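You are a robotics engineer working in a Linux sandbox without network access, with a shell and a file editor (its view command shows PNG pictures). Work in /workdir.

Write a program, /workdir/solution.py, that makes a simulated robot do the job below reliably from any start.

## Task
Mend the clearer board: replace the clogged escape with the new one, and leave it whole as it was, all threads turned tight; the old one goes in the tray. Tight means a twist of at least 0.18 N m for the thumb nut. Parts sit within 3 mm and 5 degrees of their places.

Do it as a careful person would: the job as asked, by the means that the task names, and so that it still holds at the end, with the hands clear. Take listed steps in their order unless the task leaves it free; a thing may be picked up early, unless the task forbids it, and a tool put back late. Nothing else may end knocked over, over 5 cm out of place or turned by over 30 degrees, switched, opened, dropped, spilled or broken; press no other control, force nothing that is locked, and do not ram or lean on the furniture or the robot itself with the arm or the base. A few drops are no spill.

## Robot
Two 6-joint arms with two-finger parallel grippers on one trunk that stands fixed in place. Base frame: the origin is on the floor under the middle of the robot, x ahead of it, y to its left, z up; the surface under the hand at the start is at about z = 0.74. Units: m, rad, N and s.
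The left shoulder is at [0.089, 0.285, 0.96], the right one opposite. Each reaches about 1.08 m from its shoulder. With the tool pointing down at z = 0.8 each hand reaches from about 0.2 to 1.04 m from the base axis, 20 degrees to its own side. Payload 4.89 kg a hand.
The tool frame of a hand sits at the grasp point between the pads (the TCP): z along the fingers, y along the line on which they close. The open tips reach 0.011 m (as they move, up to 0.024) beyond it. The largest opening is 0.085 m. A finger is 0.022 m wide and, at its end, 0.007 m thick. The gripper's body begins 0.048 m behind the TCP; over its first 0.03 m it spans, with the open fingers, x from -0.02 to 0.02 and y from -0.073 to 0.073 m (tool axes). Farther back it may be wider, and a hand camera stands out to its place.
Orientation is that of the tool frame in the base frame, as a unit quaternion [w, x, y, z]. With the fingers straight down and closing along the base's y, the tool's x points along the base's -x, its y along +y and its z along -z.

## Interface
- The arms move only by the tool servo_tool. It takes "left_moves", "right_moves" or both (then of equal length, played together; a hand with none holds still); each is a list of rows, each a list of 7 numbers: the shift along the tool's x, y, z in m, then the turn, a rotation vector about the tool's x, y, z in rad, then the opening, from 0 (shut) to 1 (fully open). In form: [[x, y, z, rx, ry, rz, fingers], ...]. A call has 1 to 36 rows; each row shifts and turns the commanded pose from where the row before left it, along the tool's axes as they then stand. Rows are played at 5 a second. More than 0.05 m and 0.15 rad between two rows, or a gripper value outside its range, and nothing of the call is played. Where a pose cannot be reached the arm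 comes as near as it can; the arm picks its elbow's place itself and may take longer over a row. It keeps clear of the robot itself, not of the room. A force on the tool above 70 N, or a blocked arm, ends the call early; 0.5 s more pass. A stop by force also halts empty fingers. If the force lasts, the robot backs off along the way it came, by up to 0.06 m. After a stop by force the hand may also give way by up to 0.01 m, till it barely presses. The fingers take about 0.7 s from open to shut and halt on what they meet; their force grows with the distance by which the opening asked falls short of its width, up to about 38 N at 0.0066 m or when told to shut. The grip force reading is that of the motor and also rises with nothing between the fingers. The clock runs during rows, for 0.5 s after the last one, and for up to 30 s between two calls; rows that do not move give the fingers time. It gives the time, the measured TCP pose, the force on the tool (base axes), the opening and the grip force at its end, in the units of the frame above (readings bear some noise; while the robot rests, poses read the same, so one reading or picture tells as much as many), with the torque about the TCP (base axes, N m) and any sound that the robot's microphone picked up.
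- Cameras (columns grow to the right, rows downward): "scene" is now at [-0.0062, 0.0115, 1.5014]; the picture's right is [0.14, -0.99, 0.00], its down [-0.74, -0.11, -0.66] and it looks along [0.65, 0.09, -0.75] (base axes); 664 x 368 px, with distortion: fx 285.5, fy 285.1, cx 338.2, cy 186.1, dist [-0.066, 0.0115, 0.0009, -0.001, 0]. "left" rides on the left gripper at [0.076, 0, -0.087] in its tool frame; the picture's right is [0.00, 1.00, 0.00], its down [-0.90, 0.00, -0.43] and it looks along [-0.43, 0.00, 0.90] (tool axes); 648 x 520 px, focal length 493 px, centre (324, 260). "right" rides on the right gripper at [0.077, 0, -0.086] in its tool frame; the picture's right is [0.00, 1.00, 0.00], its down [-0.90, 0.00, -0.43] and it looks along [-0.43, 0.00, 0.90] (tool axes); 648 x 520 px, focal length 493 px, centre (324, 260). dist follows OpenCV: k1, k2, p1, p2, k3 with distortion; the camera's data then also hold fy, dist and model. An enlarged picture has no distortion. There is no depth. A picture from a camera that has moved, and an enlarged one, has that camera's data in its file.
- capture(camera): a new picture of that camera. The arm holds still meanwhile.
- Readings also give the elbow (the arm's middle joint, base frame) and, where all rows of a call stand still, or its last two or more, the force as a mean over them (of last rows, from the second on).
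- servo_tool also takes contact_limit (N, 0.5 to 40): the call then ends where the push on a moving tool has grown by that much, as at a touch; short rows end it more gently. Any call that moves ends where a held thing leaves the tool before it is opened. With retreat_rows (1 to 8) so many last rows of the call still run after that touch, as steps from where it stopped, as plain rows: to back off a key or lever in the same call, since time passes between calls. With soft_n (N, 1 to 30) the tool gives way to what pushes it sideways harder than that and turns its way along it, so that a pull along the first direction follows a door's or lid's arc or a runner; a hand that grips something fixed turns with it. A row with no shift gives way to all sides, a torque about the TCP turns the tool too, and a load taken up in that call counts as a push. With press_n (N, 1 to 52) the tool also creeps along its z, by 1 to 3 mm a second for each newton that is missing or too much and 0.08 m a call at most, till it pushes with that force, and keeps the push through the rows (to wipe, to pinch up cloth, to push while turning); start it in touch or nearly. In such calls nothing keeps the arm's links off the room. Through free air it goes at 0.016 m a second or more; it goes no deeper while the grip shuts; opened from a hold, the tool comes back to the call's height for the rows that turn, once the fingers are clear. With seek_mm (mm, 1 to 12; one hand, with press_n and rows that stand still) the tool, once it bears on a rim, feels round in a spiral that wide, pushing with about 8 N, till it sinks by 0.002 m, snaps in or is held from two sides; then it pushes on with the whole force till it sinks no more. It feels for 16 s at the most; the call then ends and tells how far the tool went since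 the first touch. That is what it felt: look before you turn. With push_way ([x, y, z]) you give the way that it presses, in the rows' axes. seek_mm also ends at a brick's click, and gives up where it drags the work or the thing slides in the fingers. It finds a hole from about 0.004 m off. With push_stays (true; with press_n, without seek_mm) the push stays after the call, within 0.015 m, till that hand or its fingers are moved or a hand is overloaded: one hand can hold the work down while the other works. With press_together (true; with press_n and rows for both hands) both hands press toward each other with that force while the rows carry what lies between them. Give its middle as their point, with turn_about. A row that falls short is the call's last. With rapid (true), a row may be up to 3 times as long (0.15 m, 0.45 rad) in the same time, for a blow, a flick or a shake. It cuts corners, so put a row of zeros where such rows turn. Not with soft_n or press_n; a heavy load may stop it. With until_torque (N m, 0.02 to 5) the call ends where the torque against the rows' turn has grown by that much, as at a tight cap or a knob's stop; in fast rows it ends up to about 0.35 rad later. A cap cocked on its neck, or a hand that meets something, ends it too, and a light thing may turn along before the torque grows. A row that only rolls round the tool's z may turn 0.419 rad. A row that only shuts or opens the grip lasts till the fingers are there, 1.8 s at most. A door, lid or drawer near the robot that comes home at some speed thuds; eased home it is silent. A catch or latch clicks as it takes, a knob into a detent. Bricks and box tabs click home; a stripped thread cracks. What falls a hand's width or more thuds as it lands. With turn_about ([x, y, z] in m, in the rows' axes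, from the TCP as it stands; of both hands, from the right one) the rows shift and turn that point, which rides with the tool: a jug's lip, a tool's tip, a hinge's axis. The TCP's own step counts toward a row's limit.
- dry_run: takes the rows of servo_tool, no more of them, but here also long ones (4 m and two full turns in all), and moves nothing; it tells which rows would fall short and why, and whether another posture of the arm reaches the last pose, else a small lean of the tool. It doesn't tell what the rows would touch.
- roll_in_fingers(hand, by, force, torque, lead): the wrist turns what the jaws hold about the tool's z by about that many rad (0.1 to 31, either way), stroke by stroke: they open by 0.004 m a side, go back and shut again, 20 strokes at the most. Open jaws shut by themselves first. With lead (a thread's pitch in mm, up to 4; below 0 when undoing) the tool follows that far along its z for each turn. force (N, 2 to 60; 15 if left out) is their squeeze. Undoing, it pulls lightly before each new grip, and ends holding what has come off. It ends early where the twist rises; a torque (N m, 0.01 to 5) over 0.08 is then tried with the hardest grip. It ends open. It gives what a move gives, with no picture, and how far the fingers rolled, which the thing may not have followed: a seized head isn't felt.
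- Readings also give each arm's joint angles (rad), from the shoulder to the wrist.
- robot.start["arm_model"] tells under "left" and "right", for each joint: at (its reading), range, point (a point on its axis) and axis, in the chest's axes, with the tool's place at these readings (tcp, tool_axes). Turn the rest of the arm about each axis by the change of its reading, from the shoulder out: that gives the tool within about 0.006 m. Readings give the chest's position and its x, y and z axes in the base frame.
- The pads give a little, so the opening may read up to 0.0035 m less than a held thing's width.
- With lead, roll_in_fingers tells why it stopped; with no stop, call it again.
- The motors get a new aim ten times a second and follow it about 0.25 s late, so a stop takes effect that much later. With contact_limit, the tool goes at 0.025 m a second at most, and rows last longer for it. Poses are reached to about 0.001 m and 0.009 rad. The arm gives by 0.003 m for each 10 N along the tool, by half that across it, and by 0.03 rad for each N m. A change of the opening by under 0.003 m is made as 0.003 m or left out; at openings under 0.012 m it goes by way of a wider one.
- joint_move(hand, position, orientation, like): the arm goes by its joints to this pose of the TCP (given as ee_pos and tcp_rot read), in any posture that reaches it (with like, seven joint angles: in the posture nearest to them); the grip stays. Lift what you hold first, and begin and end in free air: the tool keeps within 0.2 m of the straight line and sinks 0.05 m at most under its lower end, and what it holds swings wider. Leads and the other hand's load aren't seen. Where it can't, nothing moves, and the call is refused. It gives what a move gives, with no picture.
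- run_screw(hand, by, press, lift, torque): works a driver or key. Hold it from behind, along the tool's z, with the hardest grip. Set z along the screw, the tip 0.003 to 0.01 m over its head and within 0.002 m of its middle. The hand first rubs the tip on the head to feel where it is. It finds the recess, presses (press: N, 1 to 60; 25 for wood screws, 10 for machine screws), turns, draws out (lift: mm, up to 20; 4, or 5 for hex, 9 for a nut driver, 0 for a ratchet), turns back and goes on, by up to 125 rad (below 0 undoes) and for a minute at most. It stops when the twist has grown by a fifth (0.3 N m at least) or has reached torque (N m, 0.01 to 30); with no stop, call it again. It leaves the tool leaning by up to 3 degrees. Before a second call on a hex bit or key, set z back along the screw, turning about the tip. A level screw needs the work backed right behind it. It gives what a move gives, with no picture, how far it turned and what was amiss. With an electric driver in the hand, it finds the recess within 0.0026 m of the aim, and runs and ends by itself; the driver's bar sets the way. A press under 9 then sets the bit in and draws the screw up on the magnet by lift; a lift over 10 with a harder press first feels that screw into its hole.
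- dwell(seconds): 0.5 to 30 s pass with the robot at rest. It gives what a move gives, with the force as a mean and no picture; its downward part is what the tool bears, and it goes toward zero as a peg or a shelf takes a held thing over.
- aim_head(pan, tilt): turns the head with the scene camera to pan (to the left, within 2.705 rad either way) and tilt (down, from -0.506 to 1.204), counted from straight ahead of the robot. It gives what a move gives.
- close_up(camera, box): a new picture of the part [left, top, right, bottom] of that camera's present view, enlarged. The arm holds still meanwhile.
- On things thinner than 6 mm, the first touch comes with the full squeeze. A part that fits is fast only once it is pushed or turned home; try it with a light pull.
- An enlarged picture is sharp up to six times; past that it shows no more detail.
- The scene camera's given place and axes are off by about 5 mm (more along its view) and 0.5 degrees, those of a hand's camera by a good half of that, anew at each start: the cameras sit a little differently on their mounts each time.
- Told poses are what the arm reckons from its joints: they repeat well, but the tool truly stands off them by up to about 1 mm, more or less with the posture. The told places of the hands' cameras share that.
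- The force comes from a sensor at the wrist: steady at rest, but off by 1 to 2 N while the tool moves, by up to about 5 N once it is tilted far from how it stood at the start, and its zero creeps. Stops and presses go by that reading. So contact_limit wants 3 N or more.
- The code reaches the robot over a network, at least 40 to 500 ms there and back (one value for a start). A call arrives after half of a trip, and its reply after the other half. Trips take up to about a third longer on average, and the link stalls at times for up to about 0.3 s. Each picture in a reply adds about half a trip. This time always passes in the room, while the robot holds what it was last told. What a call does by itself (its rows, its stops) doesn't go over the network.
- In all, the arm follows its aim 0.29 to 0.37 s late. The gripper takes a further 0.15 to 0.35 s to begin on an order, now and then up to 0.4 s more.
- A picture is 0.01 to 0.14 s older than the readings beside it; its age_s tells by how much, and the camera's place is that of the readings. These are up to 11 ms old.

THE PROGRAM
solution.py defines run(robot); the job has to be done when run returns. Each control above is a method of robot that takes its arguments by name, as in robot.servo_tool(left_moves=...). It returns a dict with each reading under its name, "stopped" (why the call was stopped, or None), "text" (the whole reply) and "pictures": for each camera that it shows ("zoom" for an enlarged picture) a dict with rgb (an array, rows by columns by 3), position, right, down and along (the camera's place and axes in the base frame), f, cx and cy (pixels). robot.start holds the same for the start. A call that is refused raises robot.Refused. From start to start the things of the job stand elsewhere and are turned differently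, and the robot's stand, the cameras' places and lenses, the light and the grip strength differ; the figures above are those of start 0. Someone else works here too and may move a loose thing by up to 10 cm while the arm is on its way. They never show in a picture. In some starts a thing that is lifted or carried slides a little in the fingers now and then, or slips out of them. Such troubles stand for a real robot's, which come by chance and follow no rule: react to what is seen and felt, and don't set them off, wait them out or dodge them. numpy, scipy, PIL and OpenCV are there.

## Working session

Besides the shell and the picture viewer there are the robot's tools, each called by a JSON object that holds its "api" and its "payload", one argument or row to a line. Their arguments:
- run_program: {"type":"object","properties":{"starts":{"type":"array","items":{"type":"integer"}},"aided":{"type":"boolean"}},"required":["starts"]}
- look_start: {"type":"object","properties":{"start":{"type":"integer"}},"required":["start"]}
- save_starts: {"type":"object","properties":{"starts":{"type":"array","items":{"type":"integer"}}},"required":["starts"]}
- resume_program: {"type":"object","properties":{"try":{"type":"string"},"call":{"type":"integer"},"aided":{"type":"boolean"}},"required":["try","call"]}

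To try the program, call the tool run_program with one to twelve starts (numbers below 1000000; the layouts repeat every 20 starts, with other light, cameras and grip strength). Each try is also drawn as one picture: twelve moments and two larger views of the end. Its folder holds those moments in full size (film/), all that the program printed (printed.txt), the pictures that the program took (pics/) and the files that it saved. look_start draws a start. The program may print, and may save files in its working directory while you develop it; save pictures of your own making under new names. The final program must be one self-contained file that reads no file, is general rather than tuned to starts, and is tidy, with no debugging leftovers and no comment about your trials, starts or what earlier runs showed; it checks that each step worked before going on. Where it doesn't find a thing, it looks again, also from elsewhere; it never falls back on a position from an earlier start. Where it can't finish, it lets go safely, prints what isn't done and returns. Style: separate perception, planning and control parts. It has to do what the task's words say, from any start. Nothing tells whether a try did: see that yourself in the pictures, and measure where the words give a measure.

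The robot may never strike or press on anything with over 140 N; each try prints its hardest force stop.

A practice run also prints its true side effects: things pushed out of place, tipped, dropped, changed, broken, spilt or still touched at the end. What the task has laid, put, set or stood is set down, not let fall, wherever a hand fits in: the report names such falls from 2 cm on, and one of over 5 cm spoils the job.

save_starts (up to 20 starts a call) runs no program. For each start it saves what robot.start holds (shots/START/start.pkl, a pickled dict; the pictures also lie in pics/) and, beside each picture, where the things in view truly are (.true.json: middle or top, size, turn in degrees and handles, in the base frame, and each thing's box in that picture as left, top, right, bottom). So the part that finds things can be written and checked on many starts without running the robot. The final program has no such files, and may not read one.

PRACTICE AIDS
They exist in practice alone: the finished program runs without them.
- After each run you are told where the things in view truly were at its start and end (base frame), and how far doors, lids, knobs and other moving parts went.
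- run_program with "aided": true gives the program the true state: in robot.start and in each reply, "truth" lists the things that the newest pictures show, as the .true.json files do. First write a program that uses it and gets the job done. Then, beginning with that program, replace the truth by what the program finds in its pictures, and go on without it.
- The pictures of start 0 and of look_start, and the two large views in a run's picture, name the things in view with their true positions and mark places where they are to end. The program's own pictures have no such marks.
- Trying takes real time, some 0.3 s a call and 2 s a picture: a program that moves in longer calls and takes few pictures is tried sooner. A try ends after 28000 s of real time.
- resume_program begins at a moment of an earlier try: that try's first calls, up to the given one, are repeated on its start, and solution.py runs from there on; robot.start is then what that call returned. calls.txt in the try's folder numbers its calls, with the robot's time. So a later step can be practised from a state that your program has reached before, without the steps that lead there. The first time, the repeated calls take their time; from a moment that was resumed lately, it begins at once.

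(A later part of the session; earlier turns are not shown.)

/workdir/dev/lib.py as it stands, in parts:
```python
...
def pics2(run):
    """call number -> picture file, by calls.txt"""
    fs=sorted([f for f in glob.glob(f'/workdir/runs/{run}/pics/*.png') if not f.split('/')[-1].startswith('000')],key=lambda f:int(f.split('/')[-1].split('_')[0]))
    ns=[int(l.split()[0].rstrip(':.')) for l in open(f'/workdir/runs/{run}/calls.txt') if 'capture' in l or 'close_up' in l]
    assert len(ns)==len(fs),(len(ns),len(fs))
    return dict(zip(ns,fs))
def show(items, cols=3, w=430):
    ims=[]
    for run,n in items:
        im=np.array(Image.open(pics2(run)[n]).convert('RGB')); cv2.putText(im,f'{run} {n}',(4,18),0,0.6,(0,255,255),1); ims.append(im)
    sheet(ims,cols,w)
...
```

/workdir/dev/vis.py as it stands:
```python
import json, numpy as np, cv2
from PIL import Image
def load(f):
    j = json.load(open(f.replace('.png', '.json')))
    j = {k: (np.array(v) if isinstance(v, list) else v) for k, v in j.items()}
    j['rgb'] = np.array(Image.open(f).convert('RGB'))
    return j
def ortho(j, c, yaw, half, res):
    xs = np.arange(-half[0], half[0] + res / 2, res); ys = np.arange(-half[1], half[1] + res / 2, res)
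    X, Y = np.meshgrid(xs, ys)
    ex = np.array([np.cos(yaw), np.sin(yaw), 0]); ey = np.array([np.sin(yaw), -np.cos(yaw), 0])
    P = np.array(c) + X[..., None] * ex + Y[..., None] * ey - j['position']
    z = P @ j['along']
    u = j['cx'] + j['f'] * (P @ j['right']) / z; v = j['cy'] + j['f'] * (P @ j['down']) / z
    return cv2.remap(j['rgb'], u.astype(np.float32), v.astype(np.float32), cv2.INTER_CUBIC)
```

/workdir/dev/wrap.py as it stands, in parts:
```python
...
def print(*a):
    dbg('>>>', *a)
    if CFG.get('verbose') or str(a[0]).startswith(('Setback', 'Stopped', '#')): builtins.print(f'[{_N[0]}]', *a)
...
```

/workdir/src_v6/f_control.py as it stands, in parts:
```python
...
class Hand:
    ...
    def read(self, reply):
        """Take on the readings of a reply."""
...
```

{"api": "run_program", "payload": {
  "starts": [41700,58221,77342,104963,190284,233105,318746,402567,529388,660129,745850,918471]
}}

```text
start 41700: the program ran to its end; ended at 871 s after 421 calls; force stops 0; side effects: none; picture: runs/042_start41700/film.png
truly, at the start (base frame, m): clearer board middle [0.672, 0.137, 0.761], turned -74.0 degrees; new escape middle [0.768, 0.485, 0.748], turned 28.0 degrees; perforated cover middle [0.672, 0.137, 0.778], turned -74.0 degrees; thumb nut middle [0.659, 0.185, 0.78], turned -74.0 degrees; thumb nut middle [0.685, 0.088, 0.78], turned -74.0 degrees; clogged escape middle [0.672, 0.137, 0.762], turned -74.0 degrees; tray top [0.83, -0.271, 0.744], turned -110.0 degrees; tray middle [0.83, -0.271, 0.756], turned -110.0 degrees
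truly, at the end (base frame, m): clearer board middle [0.672, 0.137, 0.761], turned -74.0 degrees; new escape middle [0.671, 0.137, 0.762], turned -74.0 degrees; perforated cover middle [0.672, 0.136, 0.778], turned -74.0 degrees; thumb nut middle [0.658, 0.185, 0.78], turned 29.0 degrees; thumb nut middle [0.685, 0.089, 0.78], turned 31.0 degrees; clogged escape middle [0.83, -0.272, 0.752], turned 160.0 degrees; tray top [0.83, -0.271, 0.744], turned -110.0 degrees; separator middle [0.725, -0.761, 0.792], turned 0.0 degrees; separator middle [0.725, -0.796, 0.792], turned 0.0 degrees; separator middle [0.725, -0.829, 0.792], turned 0.0 degrees; comb section middle [0.569, -0.942, 0.794], turned -92.0 degrees; comb section middle [0.651, -0.942, 0.794], turned -87.0 degrees
gauging the right hand's camera
gauging the left hand's camera
undoing the left nut
undoing the right nut
taking off the cover
putting the clogged escape in the tray
fitting the new escape
fitting the cover
tightening the left nut
The left nut is tight, at 0.36 N m.
tightening the right nut
The right nut is tight, at 0.33 N m.

start 58221: the program ran to its end; ended at 960 s after 454 calls; force stops 0; side effects: none; picture: runs/042_start58221/film.png
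truly, at the start (base frame, m): clearer board middle [0.588, -0.074, 0.761], turned -83.0 degrees; new escape middle [0.666, 0.347, 0.748], turned 171.0 degrees; perforated cover middle [0.588, -0.074, 0.778], turned -83.0 degrees; thumb nut middle [0.581, -0.024, 0.78], turned -83.0 degrees; thumb nut middle [0.594, -0.124, 0.78], turned -83.0 degrees; clogged escape middle [0.588, -0.074, 0.762], turned -83.0 degrees; tray top [0.544, -0.435, 0.744], turned -96.0 degrees; tray middle [0.544, -0.435, 0.756], turned -96.0 degrees; clay plant pot middle [0.95, -0.54, 0.81], turned -98.0 degrees; leaflet middle [0.9, -0.185, 0.873], turned -83.0 degrees
truly, at the end (base frame, m): clearer board middle [0.587, -0.074, 0.761], turned -82.0 degrees; new escape middle [0.586, -0.074, 0.762], turned 97.0 degrees; perforated cover middle [0.587, -0.074, 0.778], turned -82.0 degrees; thumb nut middle [0.58, -0.024, 0.78], turned 20.0 degrees; thumb nut middle [0.593, -0.123, 0.78], turned 29.0 degrees; clogged escape middle [0.544, -0.437, 0.752], turned 174.0 degrees; tray top [0.544, -0.435, 0.744], turned -96.0 degrees; tray middle [0.544, -0.435, 0.756], turned -96.0 degrees
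gauging the right hand's camera
gauging the left hand's camera
undoing the left nut
undoing the right nut
Setback: the right nut is not between the fingers as it should be
taking off the cover
Setback: the cover is not between the fingers as it should be
putting the clogged escape in the tray
fitting the new escape
fitting the cover
tightening the left nut
The left nut is tight, at 0.37 N m.
tightening the right nut
The right nut is tight, at 0.34 N m.

start 77342: the program ran to its end; ended at 980 s after 445 calls; force stops 0; side effects: none; picture: runs/042_start77342/film.png
truly, at the start (base frame, m): clearer board middle [0.734, -0.035, 0.761], turned -93.0 degrees; new escape middle [0.69, 0.297, 0.748], turned 155.0 degrees; perforated cover middle [0.734, -0.035, 0.778], turned -93.0 degrees; thumb nut middle [0.737, 0.015, 0.78], turned -93.0 degrees; thumb nut middle [0.731, -0.085, 0.78], turned -93.0 degrees; clogged escape middle [0.734, -0.035, 0.762], turned -93.0 degrees; tray top [0.691, -0.4, 0.744], turned -69.0 degrees; tray middle [0.691, -0.4, 0.756], turned -69.0 degrees
truly, at the end (base frame, m): clearer board middle [0.733, -0.034, 0.761], turned -93.0 degrees; new escape middle [0.732, -0.035, 0.762], turned 87.0 degrees; perforated cover middle [0.733, -0.035, 0.778], turned -93.0 degrees; thumb nut middle [0.736, 0.016, 0.78], turned -14.0 degrees; thumb nut middle [0.73, -0.084, 0.78], turned 10.0 degrees; clogged escape middle [0.693, -0.401, 0.752], turned -158.0 degrees; tray top [0.691, -0.4, 0.744], turned -69.0 degrees; tray middle [0.691, -0.4, 0.756], turned -69.0 degrees; separator middle [0.725, -0.861, 0.792], turned 0.0 degrees; separator middle [0.725, -0.896, 0.792], turned 0.0 degrees
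gauging the right hand's camera
gauging the left hand's camera
undoing the left nut
Setback: the left nut is held fast
undoing the right nut
taking off the cover
putting the clogged escape in the tray
fitting the new escape
fitting the cover
tightening the left nut
The left nut is tight, at 0.32 N m.
tightening the right nut
The right nut is tight, at 0.36 N m.

start 104963: the program ran to its end; ended at 882 s after 439 calls; force stops 0; side effects: none; picture: runs/042_start104963/film.png
truly, at the start (base frame, m): clearer board middle [0.422, 0.051, 0.761], turned -90.0 degrees; new escape middle [0.59, 0.446, 0.748], turned -25.0 degrees; perforated cover middle [0.422, 0.051, 0.778], turned -90.0 degrees; thumb nut middle [0.422, 0.101, 0.78], turned -90.0 degrees; thumb nut middle [0.422, 0.001, 0.78], turned -90.0 degrees; clogged escape middle [0.422, 0.051, 0.762], turned -90.0 degrees; tray top [0.606, -0.273, 0.744], turned -98.0 degrees; tray middle [0.606, -0.273, 0.756], turned -98.0 degrees; clay plant pot middle [0.9, -0.39, 0.81], turned -98.0 degrees; leaflet middle [0.844, 0.061, 0.873], turned -77.0 degrees
truly, at the end (base frame, m): clearer board middle [0.42, 0.053, 0.761], turned -90.0 degrees; new escape middle [0.42, 0.053, 0.762], turned -90.0 degrees; perforated cover middle [0.42, 0.053, 0.778], turned -90.0 degrees; thumb nut middle [0.42, 0.103, 0.78], turned 12.0 degrees; thumb nut middle [0.42, 0.003, 0.78], turned 5.0 degrees; clogged escape middle [0.605, -0.273, 0.752], turned 171.0 degrees; tray top [0.606, -0.273, 0.744], turned -98.0 degrees; separator middle [0.525, -0.761, 0.792], turned 0.0 degrees; separator middle [0.525, -0.796, 0.792], turned 0.0 degrees; separator middle [0.525, -0.829, 0.792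], turned 0.0 degrees
gauging the right hand's camera
gauging the left hand's camera
undoing the left nut
undoing the right nut
taking off the cover
putting the clogged escape in the tray
fitting the new escape
fitting the cover
tightening the left nut
The left nut is tight, at 0.34 N m.
tightening the right nut
The right nut is tight, at 0.36 N m.

start 190284: the program ran to its end; ended at 840 s after 392 calls; force stops 0; side effects: none; picture: runs/042_start190284/film.png
truly, at the start (base frame, m): clearer board middle [0.624, 0.041, 0.761], turned -86.0 degrees; new escape middle [0.681, 0.405, 0.748], turned 8.0 degrees; perforated cover middle [0.624, 0.041, 0.778], turned -86.0 degrees; thumb nut middle [0.62, 0.091, 0.78], turned -86.0 degrees; thumb nut middle [0.627, -0.009, 0.78], turned -86.0 degrees; clogged escape middle [0.624, 0.041, 0.762], turned -86.0 degrees; tray top [0.526, -0.325, 0.744], turned -104.0 degrees; tray middle [0.526, -0.325, 0.756], turned -104.0 degrees
truly, at the end (base frame, m): clearer board middle [0.623, 0.041, 0.761], turned -85.0 degrees; new escape middle [0.622, 0.041, 0.762], turned -85.0 degrees; perforated cover middle [0.622, 0.042, 0.778], turned -85.0 degrees; thumb nut middle [0.619, 0.091, 0.78], turned 17.0 degrees; thumb nut middle [0.627, -0.009, 0.78], turned 18.0 degrees; clogged escape middle [0.527, -0.326, 0.752], turned 166.0 degrees; tray top [0.526, -0.325, 0.744], turned -104.0 degrees; separator middle [0.625, -0.811, 0.792], turned 0.0 degrees; separator middle [0.625, -0.846, 0.792], turned 0.0 degrees; separator middle [0.625, -0.879, 0.792], turned 0.0 degrees; tray middle [0.526, -0.325, 0.756], turned -104.0 degrees
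gauging the right hand's camera
gauging the left hand's camera
undoing the left nut
undoing the right nut
taking off the cover
putting the clogged escape in the tray
fitting the new escape
fitting the cover
tightening the left nut
The left nut is tight, at 0.35 N m.
tightening the right nut
The right nut is tight, at 0.36 N m.

start 233105: the program ran to its end; ended at 897 s after 415 calls; force stops 0; side effects: none; picture: runs/042_start233105/film.png
truly, at the start (base frame, m): clearer board middle [0.552, -0.003, 0.761], turned -99.0 degrees; new escape middle [0.606, 0.39, 0.748], turned 142.0 degrees; perforated cover middle [0.552, -0.003, 0.778], turned -99.0 degrees; thumb nut middle [0.56, 0.047, 0.78], turned -99.0 degrees; thumb nut middle [0.544, -0.052, 0.78], turned -99.0 degrees; clogged escape middle [0.552, -0.003, 0.762], turned -99.0 degrees; tray top [0.585, -0.351, 0.744], turned -85.0 degrees; tray middle [0.585, -0.351, 0.756], turned -85.0 degrees; leaflet middle [0.937, -0.105, 0.873], turned -76.0 degrees
truly, at the end (base frame, m): clearer board middle [0.551, -0.002, 0.761], turned -99.0 degrees; new escape middle [0.552, -0.002, 0.762], turned 82.0 degrees; perforated cover middle [0.551, -0.002, 0.778], turned -99.0 degrees; thumb nut middle [0.559, 0.047, 0.78], turned -6.0 degrees; thumb nut middle [0.543, -0.051, 0.78], turned -17.0 degrees; clogged escape middle [0.584, -0.351, 0.752], turned -175.0 degrees; tray top [0.585, -0.351, 0.744], turned -85.0 degrees; separator middle [0.625, -0.861, 0.792], turned 0.0 degrees; tray middle [0.585, -0.351, 0.756], turned -85.0 degrees
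gauging the right hand's camera
gauging the left hand's camera
undoing the left nut
undoing the right nut
taking off the cover
putting the clogged escape in the tray
fitting the new escape
fitting the cover
tightening the left nut
The left nut is tight, at 0.37 N m.
tightening the right nut
The right nut is tight, at 0.37 N m.

start 318746: the program ran to its end; ended at 782 s after 386 calls; force stops 0; side effects: none; picture: runs/042_start318746/film.png
truly, at the start (base frame, m): clearer board middle [0.608, -0.009, 0.761], turned -76.0 degrees; new escape middle [0.589, 0.393, 0.748], turned -106.0 degrees; perforated cover middle [0.608, -0.009, 0.778], turned -76.0 degrees; thumb nut middle [0.596, 0.04, 0.78], turned -76.0 degrees; thumb nut middle [0.62, -0.057, 0.78], turned -76.0 degrees; clogged escape middle [0.608, -0.009, 0.762], turned -76.0 degrees; tray top [0.544, -0.375, 0.744], turned -101.0 degrees; tray middle [0.544, -0.375, 0.756], turned -101.0 degrees
truly, at the end (base frame, m): clearer board middle [0.608, -0.008, 0.761], turned -76.0 degrees; new escape middle [0.609, -0.008, 0.762], turned -76.0 degrees; perforated cover middle [0.608, -0.009, 0.778], turned -76.0 degrees; thumb nut middle [0.596, 0.04, 0.78], turned 29.0 degrees; thumb nut middle [0.621, -0.057, 0.78], turned 18.0 degrees; clogged escape middle [0.546, -0.377, 0.752], turned 170.0 degrees; tray top [0.544, -0.375, 0.744], turned -101.0 degrees; tray middle [0.544, -0.375, 0.756], turned -101.0 degrees; separator middle [0.625, -0.861, 0.792], turned 0.0 degrees; separator middle [0.625, -0.896, 0.792], turned 0.0 degrees; separator middle [0.625, -0.929, 0.792], turned 0.0 degrees
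gauging the right hand's camera
gauging the left hand's camera
undoing the left nut
undoing the right nut
taking off the cover
putting the clogged escape in the tray
fitting the new escape
fitting the cover
tightening the left nut
The left nut is tight, at 0.31 N m.
tightening the right nut
The right nut is tight, at 0.32 N m.

start 402567: the program ran to its end; ended at 929 s after 388 calls; force stops 0; side effects: none; picture: runs/042_start402567/film.png
truly, at the start (base frame, m): clearer board middle [0.703, 0.122, 0.761], turned -95.0 degrees; new escape middle [0.636, 0.43, 0.748], turned 15.0 degrees; perforated cover middle [0.703, 0.122, 0.778], turned -95.0 degrees; thumb nut middle [0.708, 0.172, 0.78], turned -95.0 degrees; thumb nut middle [0.699, 0.073, 0.78], turned -95.0 degrees; clogged escape middle [0.703, 0.122, 0.762], turned -95.0 degrees; tray top [0.707, -0.236, 0.744], turned -111.0 degrees; tray middle [0.707, -0.236, 0.756], turned -111.0 degrees
truly, at the end (base frame, m): clearer board middle [0.703, 0.123, 0.761], turned -95.0 degrees; new escape middle [0.702, 0.123, 0.762], turned -94.0 degrees; perforated cover middle [0.702, 0.123, 0.778], turned -94.0 degrees; thumb nut middle [0.707, 0.173, 0.78], turned 9.0 degrees; thumb nut middle [0.699, 0.073, 0.78], turned 0.0 degrees; clogged escape middle [0.707, -0.237, 0.752], turned 159.0 degrees; tray top [0.707, -0.236, 0.744], turned -111.0 degrees; separator middle [0.675, -0.711, 0.792], turned 0.0 degrees; separator middle [0.675, -0.746, 0.792], turned 0.0 degrees; separator middle [0.675, -0.779, 0.792], turned 0.0 degrees; comb section middle [0.519, -0.892, 0.794], turned -92.0 degrees; comb section middle [0.601, -0.892, 0.794], turned -87.0 degrees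; comb section middle [0.683, -0.892, 0.794], turned -91.0 degrees
gauging the right hand's camera
gauging the left hand's camera
undoing the left nut
undoing the right nut
taking off the cover
putting the clogged escape in the tray
fitting the new escape
fitting the cover
tightening the left nut
The left nut is tight, at 0.35 N m.
tightening the right nut
The right nut is tight, at 0.35 N m.

start 529388: the program ran to its end; ended at 1053 s after 439 calls; force stops 0; side effects: none; picture: runs/042_start529388/film.png
truly, at the start (base frame, m): clearer board middle [0.541, 0.078, 0.761], turned -104.0 degrees; new escape middle [0.54, 0.455, 0.748], turned 157.0 degrees; perforated cover middle [0.541, 0.078, 0.778], turned -104.0 degrees; thumb nut middle [0.553, 0.126, 0.78], turned -104.0 degrees; thumb nut middle [0.529, 0.029, 0.78], turned -104.0 degrees; clogged escape middle [0.541, 0.078, 0.762], turned -104.0 degrees; tray top [0.638, -0.284, 0.744], turned -74.0 degrees; tray middle [0.638, -0.284, 0.756], turned -74.0 degrees; leaflet middle [0.892, 0.06, 0.873], turned -75.0 degrees
truly, at the end (base frame, m): clearer board middle [0.541, 0.077, 0.761], turned -103.0 degrees; new escape middle [0.54, 0.077, 0.762], turned 77.0 degrees; perforated cover middle [0.54, 0.077, 0.778], turned -104.0 degrees; thumb nut middle [0.552, 0.126, 0.78], turned -34.0 degrees; thumb nut middle [0.529, 0.029, 0.78], turned -14.0 degrees; clogged escape middle [0.638, -0.285, 0.752], turned -163.0 degrees; tray top [0.638, -0.284, 0.744], turned -74.0 degrees; separator middle [0.575, -0.761, 0.792], turned 0.0 degrees; separator middle [0.575, -0.796, 0.792], turned 0.0 degrees; separator middle [0.575, -0.829, 0.792], turned 0.0 degrees
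gauging the right hand's camera
gauging the left hand's camera
undoing the left nut
undoing the right nut
taking off the cover
putting the clogged escape in the tray
fitting the new escape
fitting the cover
tightening the left nut
The left nut is tight, at 0.40 N m.
tightening the right nut
The right nut is tight, at 0.30 N m.

start 660129: the program ran to its end; ended at 898 s after 413 calls; force stops 0; side effects: none; picture: runs/042_start660129/film.png
truly, at the start (base frame, m): clearer board middle [0.65, 0.017, 0.761], turned -89.0 degrees; new escape middle [0.588, 0.382, 0.748], turned -120.0 degrees; perforated cover middle [0.65, 0.017, 0.778], turned -89.0 degrees; thumb nut middle [0.649, 0.067, 0.78], turned -89.0 degrees; thumb nut middle [0.65, -0.033, 0.78], turned -89.0 degrees; clogged escape middle [0.65, 0.017, 0.762], turned -89.0 degrees; tray top [0.634, -0.328, 0.744], turned -110.0 degrees; tray middle [0.634, -0.328, 0.756], turned -110.0 degrees; leaflet middle [0.94, -0.033, 0.873], turned -99.0 degrees
truly, at the end (base frame, m): clearer board middle [0.648, 0.018, 0.761], turned -89.0 degrees; new escape middle [0.648, 0.017, 0.762], turned -88.0 degrees; perforated cover middle [0.648, 0.018, 0.778], turned -88.0 degrees; thumb nut middle [0.647, 0.068, 0.78], turned 18.0 degrees; thumb nut middle [0.649, -0.032, 0.78], turned 10.0 degrees; clogged escape middle [0.634, -0.329, 0.752], turned 160.0 degrees; tray top [0.634, -0.328, 0.744], turned -110.0 degrees; separator middle [0.625, -0.861, 0.792], turned 0.0 degrees; separator middle [0.625, -0.896, 0.792], turned 0.0 degrees; tray middle [0.634, -0.328, 0.756], turned -110.0 degrees; separator middle [0.625, -0.929, 0.792], turned 0.0 degrees
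gauging the right hand's camera
gauging the left hand's camera
undoing the left nut
undoing the right nut
taking off the cover
putting the clogged escape in the tray
fitting the new escape
fitting the cover
tightening the left nut
Setback: the left nut is not between the fingers as it should be
The left nut is tight, at 0.33 N m.
tightening the right nut
The right nut is tight, at 0.34 N m.

start 745850: the program ran to its end; ended at 830 s after 393 calls; force stops 0; side effects: none; picture: runs/042_start745850/film.png
truly, at the start (base frame, m): clearer board middle [0.544, 0.019, 0.761], turned -84.0 degrees; new escape middle [0.57, 0.343, 0.748], turned 149.0 degrees; perforated cover middle [0.544, 0.019, 0.778], turned -84.0 degrees; thumb nut middle [0.539, 0.069, 0.78], turned -84.0 degrees; thumb nut middle [0.548, -0.031, 0.78], turned -84.0 degrees; clogged escape middle [0.544, 0.019, 0.762], turned -84.0 degrees; tray top [0.56, -0.33, 0.744], turned -103.0 degrees; tray middle [0.56, -0.33, 0.756], turned -103.0 degrees; leaflet middle [0.922, 0.14, 0.873], turned -107.0 degrees
truly, at the end (base frame, m): clearer board middle [0.543, 0.019, 0.761], turned -84.0 degrees; new escape middle [0.544, 0.019, 0.762], turned 96.0 degrees; perforated cover middle [0.543, 0.018, 0.778], turned -85.0 degrees; thumb nut middle [0.538, 0.069, 0.78], turned 19.0 degrees; thumb nut middle [0.548, -0.031, 0.78], turned -6.0 degrees; clogged escape middle [0.559, -0.331, 0.752], turned 168.0 degrees; tray top [0.56, -0.33, 0.744], turned -103.0 degrees; separator middle [0.625, -0.811, 0.792], turned 0.0 degrees; separator middle [0.625, -0.846, 0.792], turned 0.0 degrees; separator middle [0.625, -0.879, 0.792], turned 0.0 degrees; tray middle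 [0.56, -0.33, 0.756], turned -103.0 degrees
gauging the right hand's camera
gauging the left hand's camera
undoing the left nut
undoing the right nut
taking off the cover
putting the clogged escape in the tray
fitting the new escape
fitting the cover
tightening the left nut
The left nut is tight, at 0.33 N m.
tightening the right nut
The right nut is tight, at 0.34 N m.

start 918471: the program ran to its end; ended at 902 s after 411 calls; force stops 0; side effects: none; picture: runs/042_start918471/film.png
truly, at the start (base frame, m): clearer board middle [0.643, 0.137, 0.761], turned -95.0 degrees; new escape middle [0.573, 0.504, 0.748], turned 164.0 degrees; perforated cover middle [0.643, 0.137, 0.778], turned -95.0 degrees; thumb nut middle [0.648, 0.187, 0.78], turned -95.0 degrees; thumb nut middle [0.638, 0.087, 0.78], turned -95.0 degrees; clogged escape middle [0.643, 0.137, 0.762], turned -95.0 degrees; tray top [0.524, -0.243, 0.744], turned -74.0 degrees; tray middle [0.524, -0.243, 0.756], turned -74.0 degrees; leaflet middle [0.901, 0.07, 0.873], turned -92.0 degrees
truly, at the end (base frame, m): clearer board middle [0.642, 0.138, 0.761], turned -95.0 degrees; new escape middle [0.642, 0.137, 0.762], turned 85.0 degrees; perforated cover middle [0.642, 0.139, 0.778], turned -95.0 degrees; thumb nut middle [0.646, 0.188, 0.78], turned 29.0 degrees; thumb nut middle [0.637, 0.088, 0.78], turned -3.0 degrees; clogged escape middle [0.525, -0.244, 0.752], turned -164.0 degrees; tray top [0.524, -0.243, 0.744], turned -74.0 degrees; separator middle [0.625, -0.711, 0.792], turned 0.0 degrees; separator middle [0.625, -0.746, 0.792], turned 0.0 degrees; separator middle [0.625, -0.779, 0.792], turned 0.0 degrees; comb section middle [0.469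, -0.892, 0.794], turned -92.0 degrees; comb section middle [0.551, -0.892, 0.794], turned -87.0 degrees; comb section middle [0.633, -0.892, 0.794], turned -91.0 degrees; comb section middle [0.715, -0.892, 0.794], turned -88.0 degrees
gauging the right hand's camera
gauging the left hand's camera
undoing the left nut
Setback: the left nut is not between the fingers as it should be
undoing the right nut
taking off the cover
putting the clogged escape in the tray
fitting the new escape
fitting the cover
tightening the left nut
The left nut is tight, at 0.33 N m.
tightening the right nut
The right nut is tight, at 0.34 N m.
```

View /workdir/runs/042_start58221/film.png

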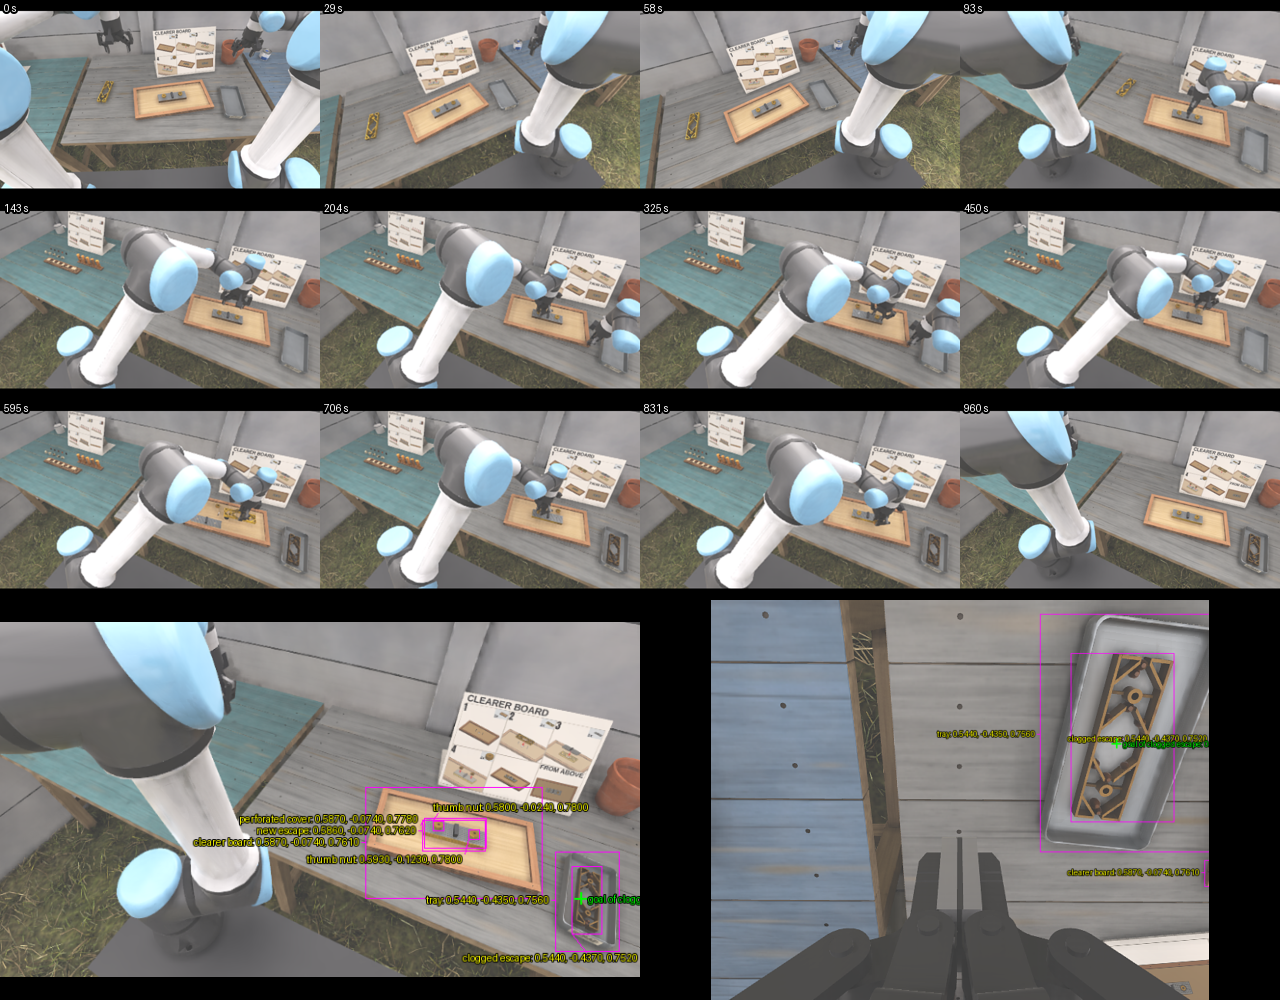

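```bash
cd /workdir; ls runs/042_start58221; for r in 58221 77342 660129 918471; do echo "== $r"; grep -n -i "left the tool\|slip\|thud\|sound" runs/042_start$r/calls.txt | cut -c1-220 | head; done; sed -n '168,176p' runs/042_start58221/calls.txt | cut -c1-220
```

```text
calls.txt
film
film.png
pics
printed.txt
solution.py
== 58221
== 77342
== 660129
== 918471
168 334.4 s servo_tool
169 338.0 s servo_tool
170 339.4 s servo_tool
171 343.0 s servo_tool
172 344.4 s servo_tool
173 345.8 s servo_tool
174 347.1 s servo_tool
175 350.8 s servo_tool
176 352.1 s servo_tool
```

```bash
cd /workdir && cat > dev/setb.py <<'EOF'
exec(open('/workdir/dev/lib.py').read())
items=[]
for run in sys.argv[1:]:
    F=pics2(run); ns=sorted(F)
    for i,n in enumerate(ns):
        if F[n].endswith(('left.png','right.png')) and load(F[n])['position'][2]>1.11:
            print(run,n,ns[i+1:i+4]); items+=[(run,k) for k in (ns[i+1],ns[min(i+3,len(ns)-1)])]
show(items,4,380)
EOF
python3 dev/setb.py 042_start58221 042_start77342 042_start660129 042_start918471
```

```text
042_start58221 205 [208, 210, 212]
042_start58221 238 [241, 243, 248]
042_start77342 135 [138, 140, 142]
042_start660129 283 [286, 288, 290]
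042_start918471 112 [115, 117, 119]
```

View /workdir/pics/m.png

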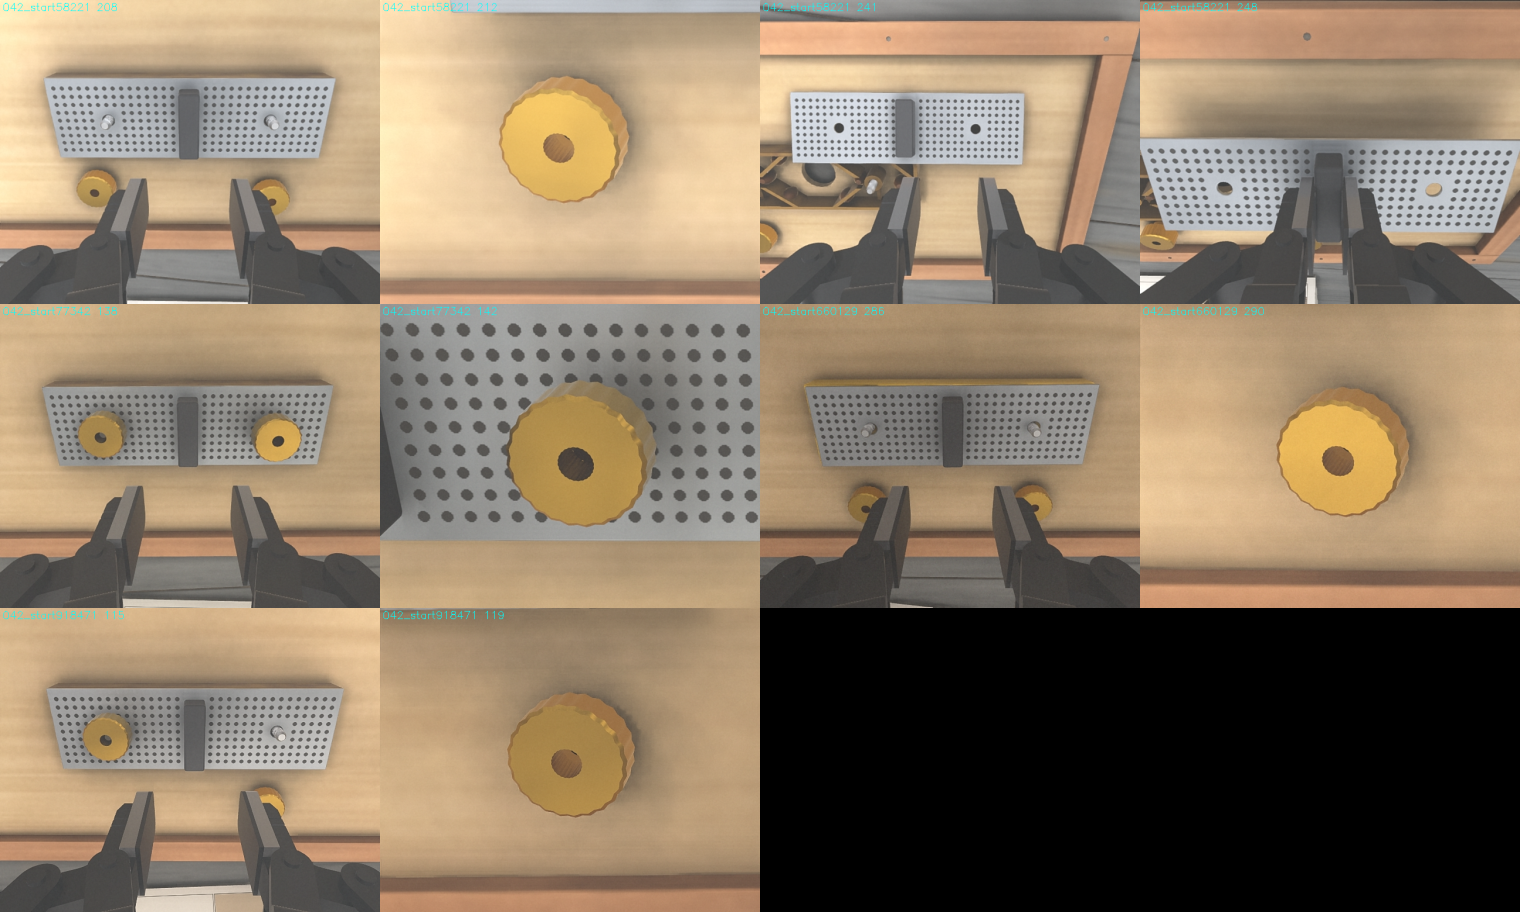

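{"api": "run_program", "payload": {
  "starts": [26412,83993,147654,286035,371296,594817,708138,963579]
}}

```text
start 26412: the program ran to its end; ended at 1142 s after 425 calls; force stops 0; side effects: none; picture: runs/043_start26412/film.png
truly, at the start (base frame, m): clearer board middle [0.705, 0.031, 0.761], turned -80.0 degrees; new escape middle [0.684, 0.468, 0.748], turned 79.0 degrees; perforated cover middle [0.705, 0.031, 0.778], turned -80.0 degrees; thumb nut middle [0.696, 0.081, 0.78], turned -80.0 degrees; thumb nut middle [0.713, -0.018, 0.78], turned -80.0 degrees; clogged escape middle [0.705, 0.031, 0.762], turned -80.0 degrees; tray top [0.783, -0.332, 0.744], turned -94.0 degrees; tray middle [0.783, -0.332, 0.756], turned -94.0 degrees
truly, at the end (base frame, m): clearer board middle [0.702, 0.033, 0.761], turned -80.0 degrees; new escape middle [0.703, 0.033, 0.762], turned 101.0 degrees; perforated cover middle [0.702, 0.033, 0.778], turned -79.0 degrees; thumb nut middle [0.693, 0.082, 0.78], turned 24.0 degrees; thumb nut middle [0.711, -0.016, 0.78], turned 22.0 degrees; clogged escape middle [0.784, -0.333, 0.752], turned 176.0 degrees; tray top [0.783, -0.332, 0.744], turned -94.0 degrees; separator middle [0.725, -0.811, 0.792], turned 0.0 degrees; separator middle [0.725, -0.846, 0.792], turned 0.0 degrees; separator middle [0.725, -0.879, 0.792], turned 0.0 degrees
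gauging the right hand's camera
gauging the left hand's camera
undoing the left nut
Setback: the left nut is not between the fingers as it should be
undoing the right nut
taking off the cover
putting the clogged escape in the tray
fitting the new escape
Setback: the new escape is not between the fingers as it should be
fitting the cover
tightening the left nut
The left nut is tight, at 0.32 N m.
tightening the right nut
The right nut is tight, at 0.38 N m.

start 83993: the program ran to its end; ended at 887 s after 416 calls; force stops 0; side effects: none; picture: runs/043_start83993/film.png
truly, at the start (base frame, m): clearer board middle [0.658, 0.134, 0.761], turned -88.0 degrees; new escape middle [0.491, 0.503, 0.748], turned 29.0 degrees; perforated cover middle [0.658, 0.134, 0.778], turned -88.0 degrees; thumb nut middle [0.656, 0.184, 0.78], turned -88.0 degrees; thumb nut middle [0.659, 0.084, 0.78], turned -88.0 degrees; clogged escape middle [0.658, 0.134, 0.762], turned -88.0 degrees; tray top [0.526, -0.24, 0.744], turned -114.0 degrees; tray middle [0.526, -0.24, 0.756], turned -114.0 degrees
truly, at the end (base frame, m): clearer board middle [0.66, 0.133, 0.761], turned -88.0 degrees; new escape middle [0.66, 0.133, 0.762], turned -89.0 degrees; perforated cover middle [0.66, 0.132, 0.778], turned -88.0 degrees; thumb nut middle [0.658, 0.183, 0.78], turned -21.0 degrees; thumb nut middle [0.661, 0.083, 0.78], turned 16.0 degrees; clogged escape middle [0.526, -0.242, 0.752], turned 155.0 degrees; tray top [0.526, -0.24, 0.744], turned -114.0 degrees; separator middle [0.625, -0.711, 0.792], turned 0.0 degrees; separator middle [0.625, -0.746, 0.792], turned 0.0 degrees; separator middle [0.625, -0.779, 0.792], turned 0.0 degrees; comb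 section middle [0.469, -0.892, 0.794], turned -92.0 degrees; comb section middle [0.551, -0.892, 0.794], turned -87.0 degrees; comb section middle [0.633, -0.892, 0.794], turned -91.0 degrees; comb section middle [0.715, -0.892, 0.794], turned -88.0 degrees
gauging the right hand's camera
gauging the left hand's camera
undoing the left nut
undoing the right nut
taking off the cover
putting the clogged escape in the tray
fitting the new escape
fitting the cover
tightening the left nut
The left nut is tight, at 0.33 N m.
tightening the right nut
The right nut is tight, at 0.37 N m.

start 147654: the program ran to its end; ended at 829 s after 403 calls; force stops 0; side effects: none; picture: runs/043_start147654/film.png
truly, at the start (base frame, m): clearer board middle [0.763, 0.132, 0.761], turned -98.0 degrees; new escape middle [0.662, 0.443, 0.748], turned -12.0 degrees; perforated cover middle [0.763, 0.132, 0.778], turned -98.0 degrees; thumb nut middle [0.77, 0.182, 0.78], turned -98.0 degrees; thumb nut middle [0.756, 0.083, 0.78], turned -98.0 degrees; clogged escape middle [0.763, 0.132, 0.762], turned -98.0 degrees; tray top [0.671, -0.233, 0.744], turned -84.0 degrees; tray middle [0.671, -0.233, 0.756], turned -84.0 degrees
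truly, at the end (base frame, m): clearer board middle [0.763, 0.134, 0.761], turned -98.0 degrees; new escape middle [0.763, 0.133, 0.762], turned -97.0 degrees; perforated cover middle [0.763, 0.133, 0.778], turned -98.0 degrees; thumb nut middle [0.77, 0.183, 0.78], turned 7.0 degrees; thumb nut middle [0.756, 0.084, 0.78], turned 1.0 degrees; clogged escape middle [0.67, -0.234, 0.752], turned -174.0 degrees; tray top [0.671, -0.233, 0.744], turned -84.0 degrees; separator middle [0.725, -0.711, 0.792], turned 0.0 degrees; separator middle [0.725, -0.746, 0.792], turned 0.0 degrees; separator middle [0.725, -0.779, 0.792], turned 0.0 degrees; comb section middle [0.569, -0.892, 0.794], turned -92.0 degrees; comb section middle [0.651, -0.892, 0.794], turned -87.0 degrees; comb section middle [0.733, -0.892, 0.794], turned -91.0 degrees
gauging the right hand's camera
gauging the left hand's camera
undoing the left nut
undoing the right nut
taking off the cover
putting the clogged escape in the tray
fitting the new escape
fitting the cover
tightening the left nut
The left nut is tight, at 0.34 N m.
tightening the right nut
The right nut is tight, at 0.36 N m.

start 286035: the program ran to its end; ended at 836 s after 398 calls; force stops 0; side effects: none; picture: runs/043_start286035/film.png
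truly, at the start (base frame, m): clearer board middle [0.496, 0.059, 0.761], turned -100.0 degrees; new escape middle [0.447, 0.395, 0.748], turned 166.0 degrees; perforated cover middle [0.496, 0.059, 0.778], turned -100.0 degrees; thumb nut middle [0.505, 0.108, 0.78], turned -100.0 degrees; thumb nut middle [0.488, 0.01, 0.78], turned -100.0 degrees; clogged escape middle [0.496, 0.059, 0.762], turned -100.0 degrees; tray top [0.444, -0.323, 0.744], turned -109.0 degrees; tray middle [0.444, -0.323, 0.756], turned -109.0 degrees; leaflet middle [0.822, 0.004, 0.873], turned -90.0 degrees
truly, at the end (base frame, m): clearer board middle [0.497, 0.059, 0.761], turned -100.0 degrees; new escape middle [0.498, 0.059, 0.762], turned 80.0 degrees; perforated cover middle [0.497, 0.059, 0.778], turned -100.0 degrees; thumb nut middle [0.506, 0.108, 0.78], turned -2.0 degrees; thumb nut middle [0.489, 0.009, 0.78], turned 3.0 degrees; clogged escape middle [0.444, -0.324, 0.752], turned 161.0 degrees; tray top [0.444, -0.323, 0.744], turned -109.0 degrees; separator middle [0.525, -0.811, 0.792], turned 0.0 degrees; separator middle [0.525, -0.846, 0.792], turned 0.0 degrees; separator middle [0.525, -0.879, 0.792], turned 0.0 degrees; tray middle [0.444, -0.323, 0.756], turned -109.0 degrees
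gauging the right hand's camera
gauging the left hand's camera
undoing the left nut
undoing the right nut
taking off the cover
putting the clogged escape in the tray
fitting the new escape
fitting the cover
tightening the left nut
The left nut is tight, at 0.35 N m.
tightening the right nut
The right nut is tight, at 0.33 N m.

start 371296: the program ran to its end; ended at 943 s after 428 calls; force stops 0; side effects: none; picture: runs/043_start371296/film.png
truly, at the start (base frame, m): clearer board middle [0.581, 0.019, 0.761], turned -81.0 degrees; new escape middle [0.653, 0.384, 0.748], turned 132.0 degrees; perforated cover middle [0.581, 0.019, 0.778], turned -81.0 degrees; thumb nut middle [0.573, 0.068, 0.78], turned -81.0 degrees; thumb nut middle [0.589, -0.031, 0.78], turned -81.0 degrees; clogged escape middle [0.581, 0.019, 0.762], turned -81.0 degrees; tray top [0.54, -0.317, 0.744], turned -86.0 degrees; tray middle [0.54, -0.317, 0.756], turned -86.0 degrees; leaflet middle [0.909, -0.048, 0.873], turned -82.0 degrees
truly, at the end (base frame, m): clearer board middle [0.58, 0.019, 0.761], turned -81.0 degrees; new escape middle [0.58, 0.018, 0.762], turned 99.0 degrees; perforated cover middle [0.58, 0.019, 0.778], turned -81.0 degrees; thumb nut middle [0.573, 0.068, 0.78], turned 21.0 degrees; thumb nut middle [0.588, -0.031, 0.78], turned 17.0 degrees; clogged escape middle [0.541, -0.318, 0.752], turned -176.0 degrees; tray top [0.54, -0.317, 0.744], turned -86.0 degrees; separator middle [0.625, -0.811, 0.792], turned 0.0 degrees; separator middle [0.625, -0.846, 0.792], turned 0.0 degrees; separator middle [0.625, -0.879, 0.792], turned 0.0 degrees; tray middle [0.54, -0.317, 0.756], turned -86.0 degrees
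gauging the right hand's camera
gauging the left hand's camera
undoing the left nut
undoing the right nut
taking off the cover
putting the clogged escape in the tray
fitting the new escape
fitting the cover
tightening the left nut
The left nut is tight, at 0.37 N m.
tightening the right nut
The right nut is tight, at 0.37 N m.

start 594817: the program ran to its end; ended at 901 s after 406 calls; force stops 0; side effects: none; picture: runs/043_start594817/film.png
truly, at the start (base frame, m): clearer board middle [0.618, -0.069, 0.761], turned -107.0 degrees; new escape middle [0.524, 0.3, 0.748], turned -159.0 degrees; perforated cover middle [0.618, -0.069, 0.778], turned -107.0 degrees; thumb nut middle [0.633, -0.022, 0.78], turned -107.0 degrees; thumb nut middle [0.603, -0.117, 0.78], turned -107.0 degrees; clogged escape middle [0.618, -0.069, 0.762], turned -107.0 degrees; tray top [0.597, -0.449, 0.744], turned -80.0 degrees; tray middle [0.597, -0.449, 0.756], turned -80.0 degrees
truly, at the end (base frame, m): clearer board middle [0.633, -0.074, 0.761], turned -107.0 degrees; new escape middle [0.634, -0.074, 0.762], turned 73.0 degrees; perforated cover middle [0.632, -0.074, 0.778], turned -107.0 degrees; thumb nut middle [0.648, -0.026, 0.78], turned -7.0 degrees; thumb nut middle [0.618, -0.122, 0.78], turned -23.0 degrees; clogged escape middle [0.597, -0.449, 0.752], turned -170.0 degrees; tray top [0.597, -0.449, 0.744], turned -80.0 degrees; tray middle [0.597, -0.449, 0.756], turned -80.0 degrees; separator middle [0.625, -0.911, 0.792], turned 0.0 degrees; separator middle [0.625, -0.946, 0.792], turned 0.0 degrees
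gauging the right hand's camera
gauging the left hand's camera
undoing the left nut
undoing the right nut
taking off the cover
putting the clogged escape in the tray
fitting the new escape
fitting the cover
Setback: the cover is not between the fingers as it should be
tightening the left nut
The left nut is tight, at 0.39 N m.
tightening the right nut
The right nut is tight, at 0.32 N m.

start 708138: the program ran to its end; ended at 827 s after 397 calls; force stops 0; side effects: none; picture: runs/043_start708138/film.png
truly, at the start (base frame, m): clearer board middle [0.551, 0.016, 0.761], turned -83.0 degrees; new escape middle [0.62, 0.378, 0.748], turned -71.0 degrees; perforated cover middle [0.551, 0.016, 0.778], turned -83.0 degrees; thumb nut middle [0.545, 0.066, 0.78], turned -83.0 degrees; thumb nut middle [0.557, -0.033, 0.78], turned -83.0 degrees; clogged escape middle [0.551, 0.016, 0.762], turned -83.0 degrees; tray top [0.568, -0.323, 0.744], turned -90.0 degrees; tray middle [0.568, -0.323, 0.756], turned -90.0 degrees; leaflet middle [0.896, 0.107, 0.873], turned -78.0 degrees
truly, at the end (base frame, m): clearer board middle [0.55, 0.017, 0.761], turned -83.0 degrees; new escape middle [0.551, 0.018, 0.762], turned -83.0 degrees; perforated cover middle [0.55, 0.017, 0.778], turned -83.0 degrees; thumb nut middle [0.544, 0.067, 0.78], turned 27.0 degrees; thumb nut middle [0.556, -0.032, 0.78], turned 15.0 degrees; clogged escape middle [0.569, -0.324, 0.752], turned 180.0 degrees; tray top [0.568, -0.323, 0.744], turned -90.0 degrees; separator middle [0.575, -0.811, 0.792], turned 0.0 degrees; separator middle [0.575, -0.846, 0.792], turned 0.0 degrees; separator middle [0.575, -0.879, 0.792], turned 0.0 degrees; tray middle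 [0.568, -0.323, 0.756], turned -90.0 degrees
gauging the right hand's camera
gauging the left hand's camera
undoing the left nut
undoing the right nut
taking off the cover
putting the clogged escape in the tray
fitting the new escape
fitting the cover
tightening the left nut
The left nut is tight, at 0.30 N m.
tightening the right nut
The right nut is tight, at 0.38 N m.

start 963579: the program ran to its end; ended at 849 s after 409 calls; force stops 0; side effects: none; picture: runs/043_start963579/film.png
truly, at the start (base frame, m): clearer board middle [0.572, 0.13, 0.761], turned -88.0 degrees; new escape middle [0.558, 0.456, 0.748], turned 178.0 degrees; perforated cover middle [0.572, 0.13, 0.778], turned -88.0 degrees; thumb nut middle [0.571, 0.18, 0.78], turned -88.0 degrees; thumb nut middle [0.574, 0.08, 0.78], turned -88.0 degrees; clogged escape middle [0.572, 0.13, 0.762], turned -88.0 degrees; tray top [0.477, -0.222, 0.744], turned -108.0 degrees; tray middle [0.477, -0.222, 0.756], turned -108.0 degrees; leaflet middle [0.859, 0.045, 0.873], turned -84.0 degrees; clay plant pot middle [0.95, -0.39, 0.81], turned -98.0 degrees
truly, at the end (base frame, m): clearer board middle [0.572, 0.131, 0.761], turned -88.0 degrees; new escape middle [0.572, 0.13, 0.762], turned 92.0 degrees; perforated cover middle [0.572, 0.13, 0.778], turned -88.0 degrees; thumb nut middle [0.571, 0.181, 0.78], turned 7.0 degrees; thumb nut middle [0.574, 0.081, 0.78], turned 14.0 degrees; clogged escape middle [0.477, -0.224, 0.752], turned 162.0 degrees; tray top [0.477, -0.222, 0.744], turned -108.0 degrees; separator middle [0.575, -0.761, 0.792], turned 0.0 degrees; separator middle [0.575, -0.796, 0.792], turned 0.0 degrees; separator middle [0.575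, -0.829, 0.792], turned 0.0 degrees
gauging the right hand's camera
gauging the left hand's camera
undoing the left nut
undoing the right nut
taking off the cover
putting the clogged escape in the tray
fitting the new escape
fitting the cover
tightening the left nut
The left nut is tight, at 0.31 N m.
tightening the right nut
The right nut is tight, at 0.33 N m.
```

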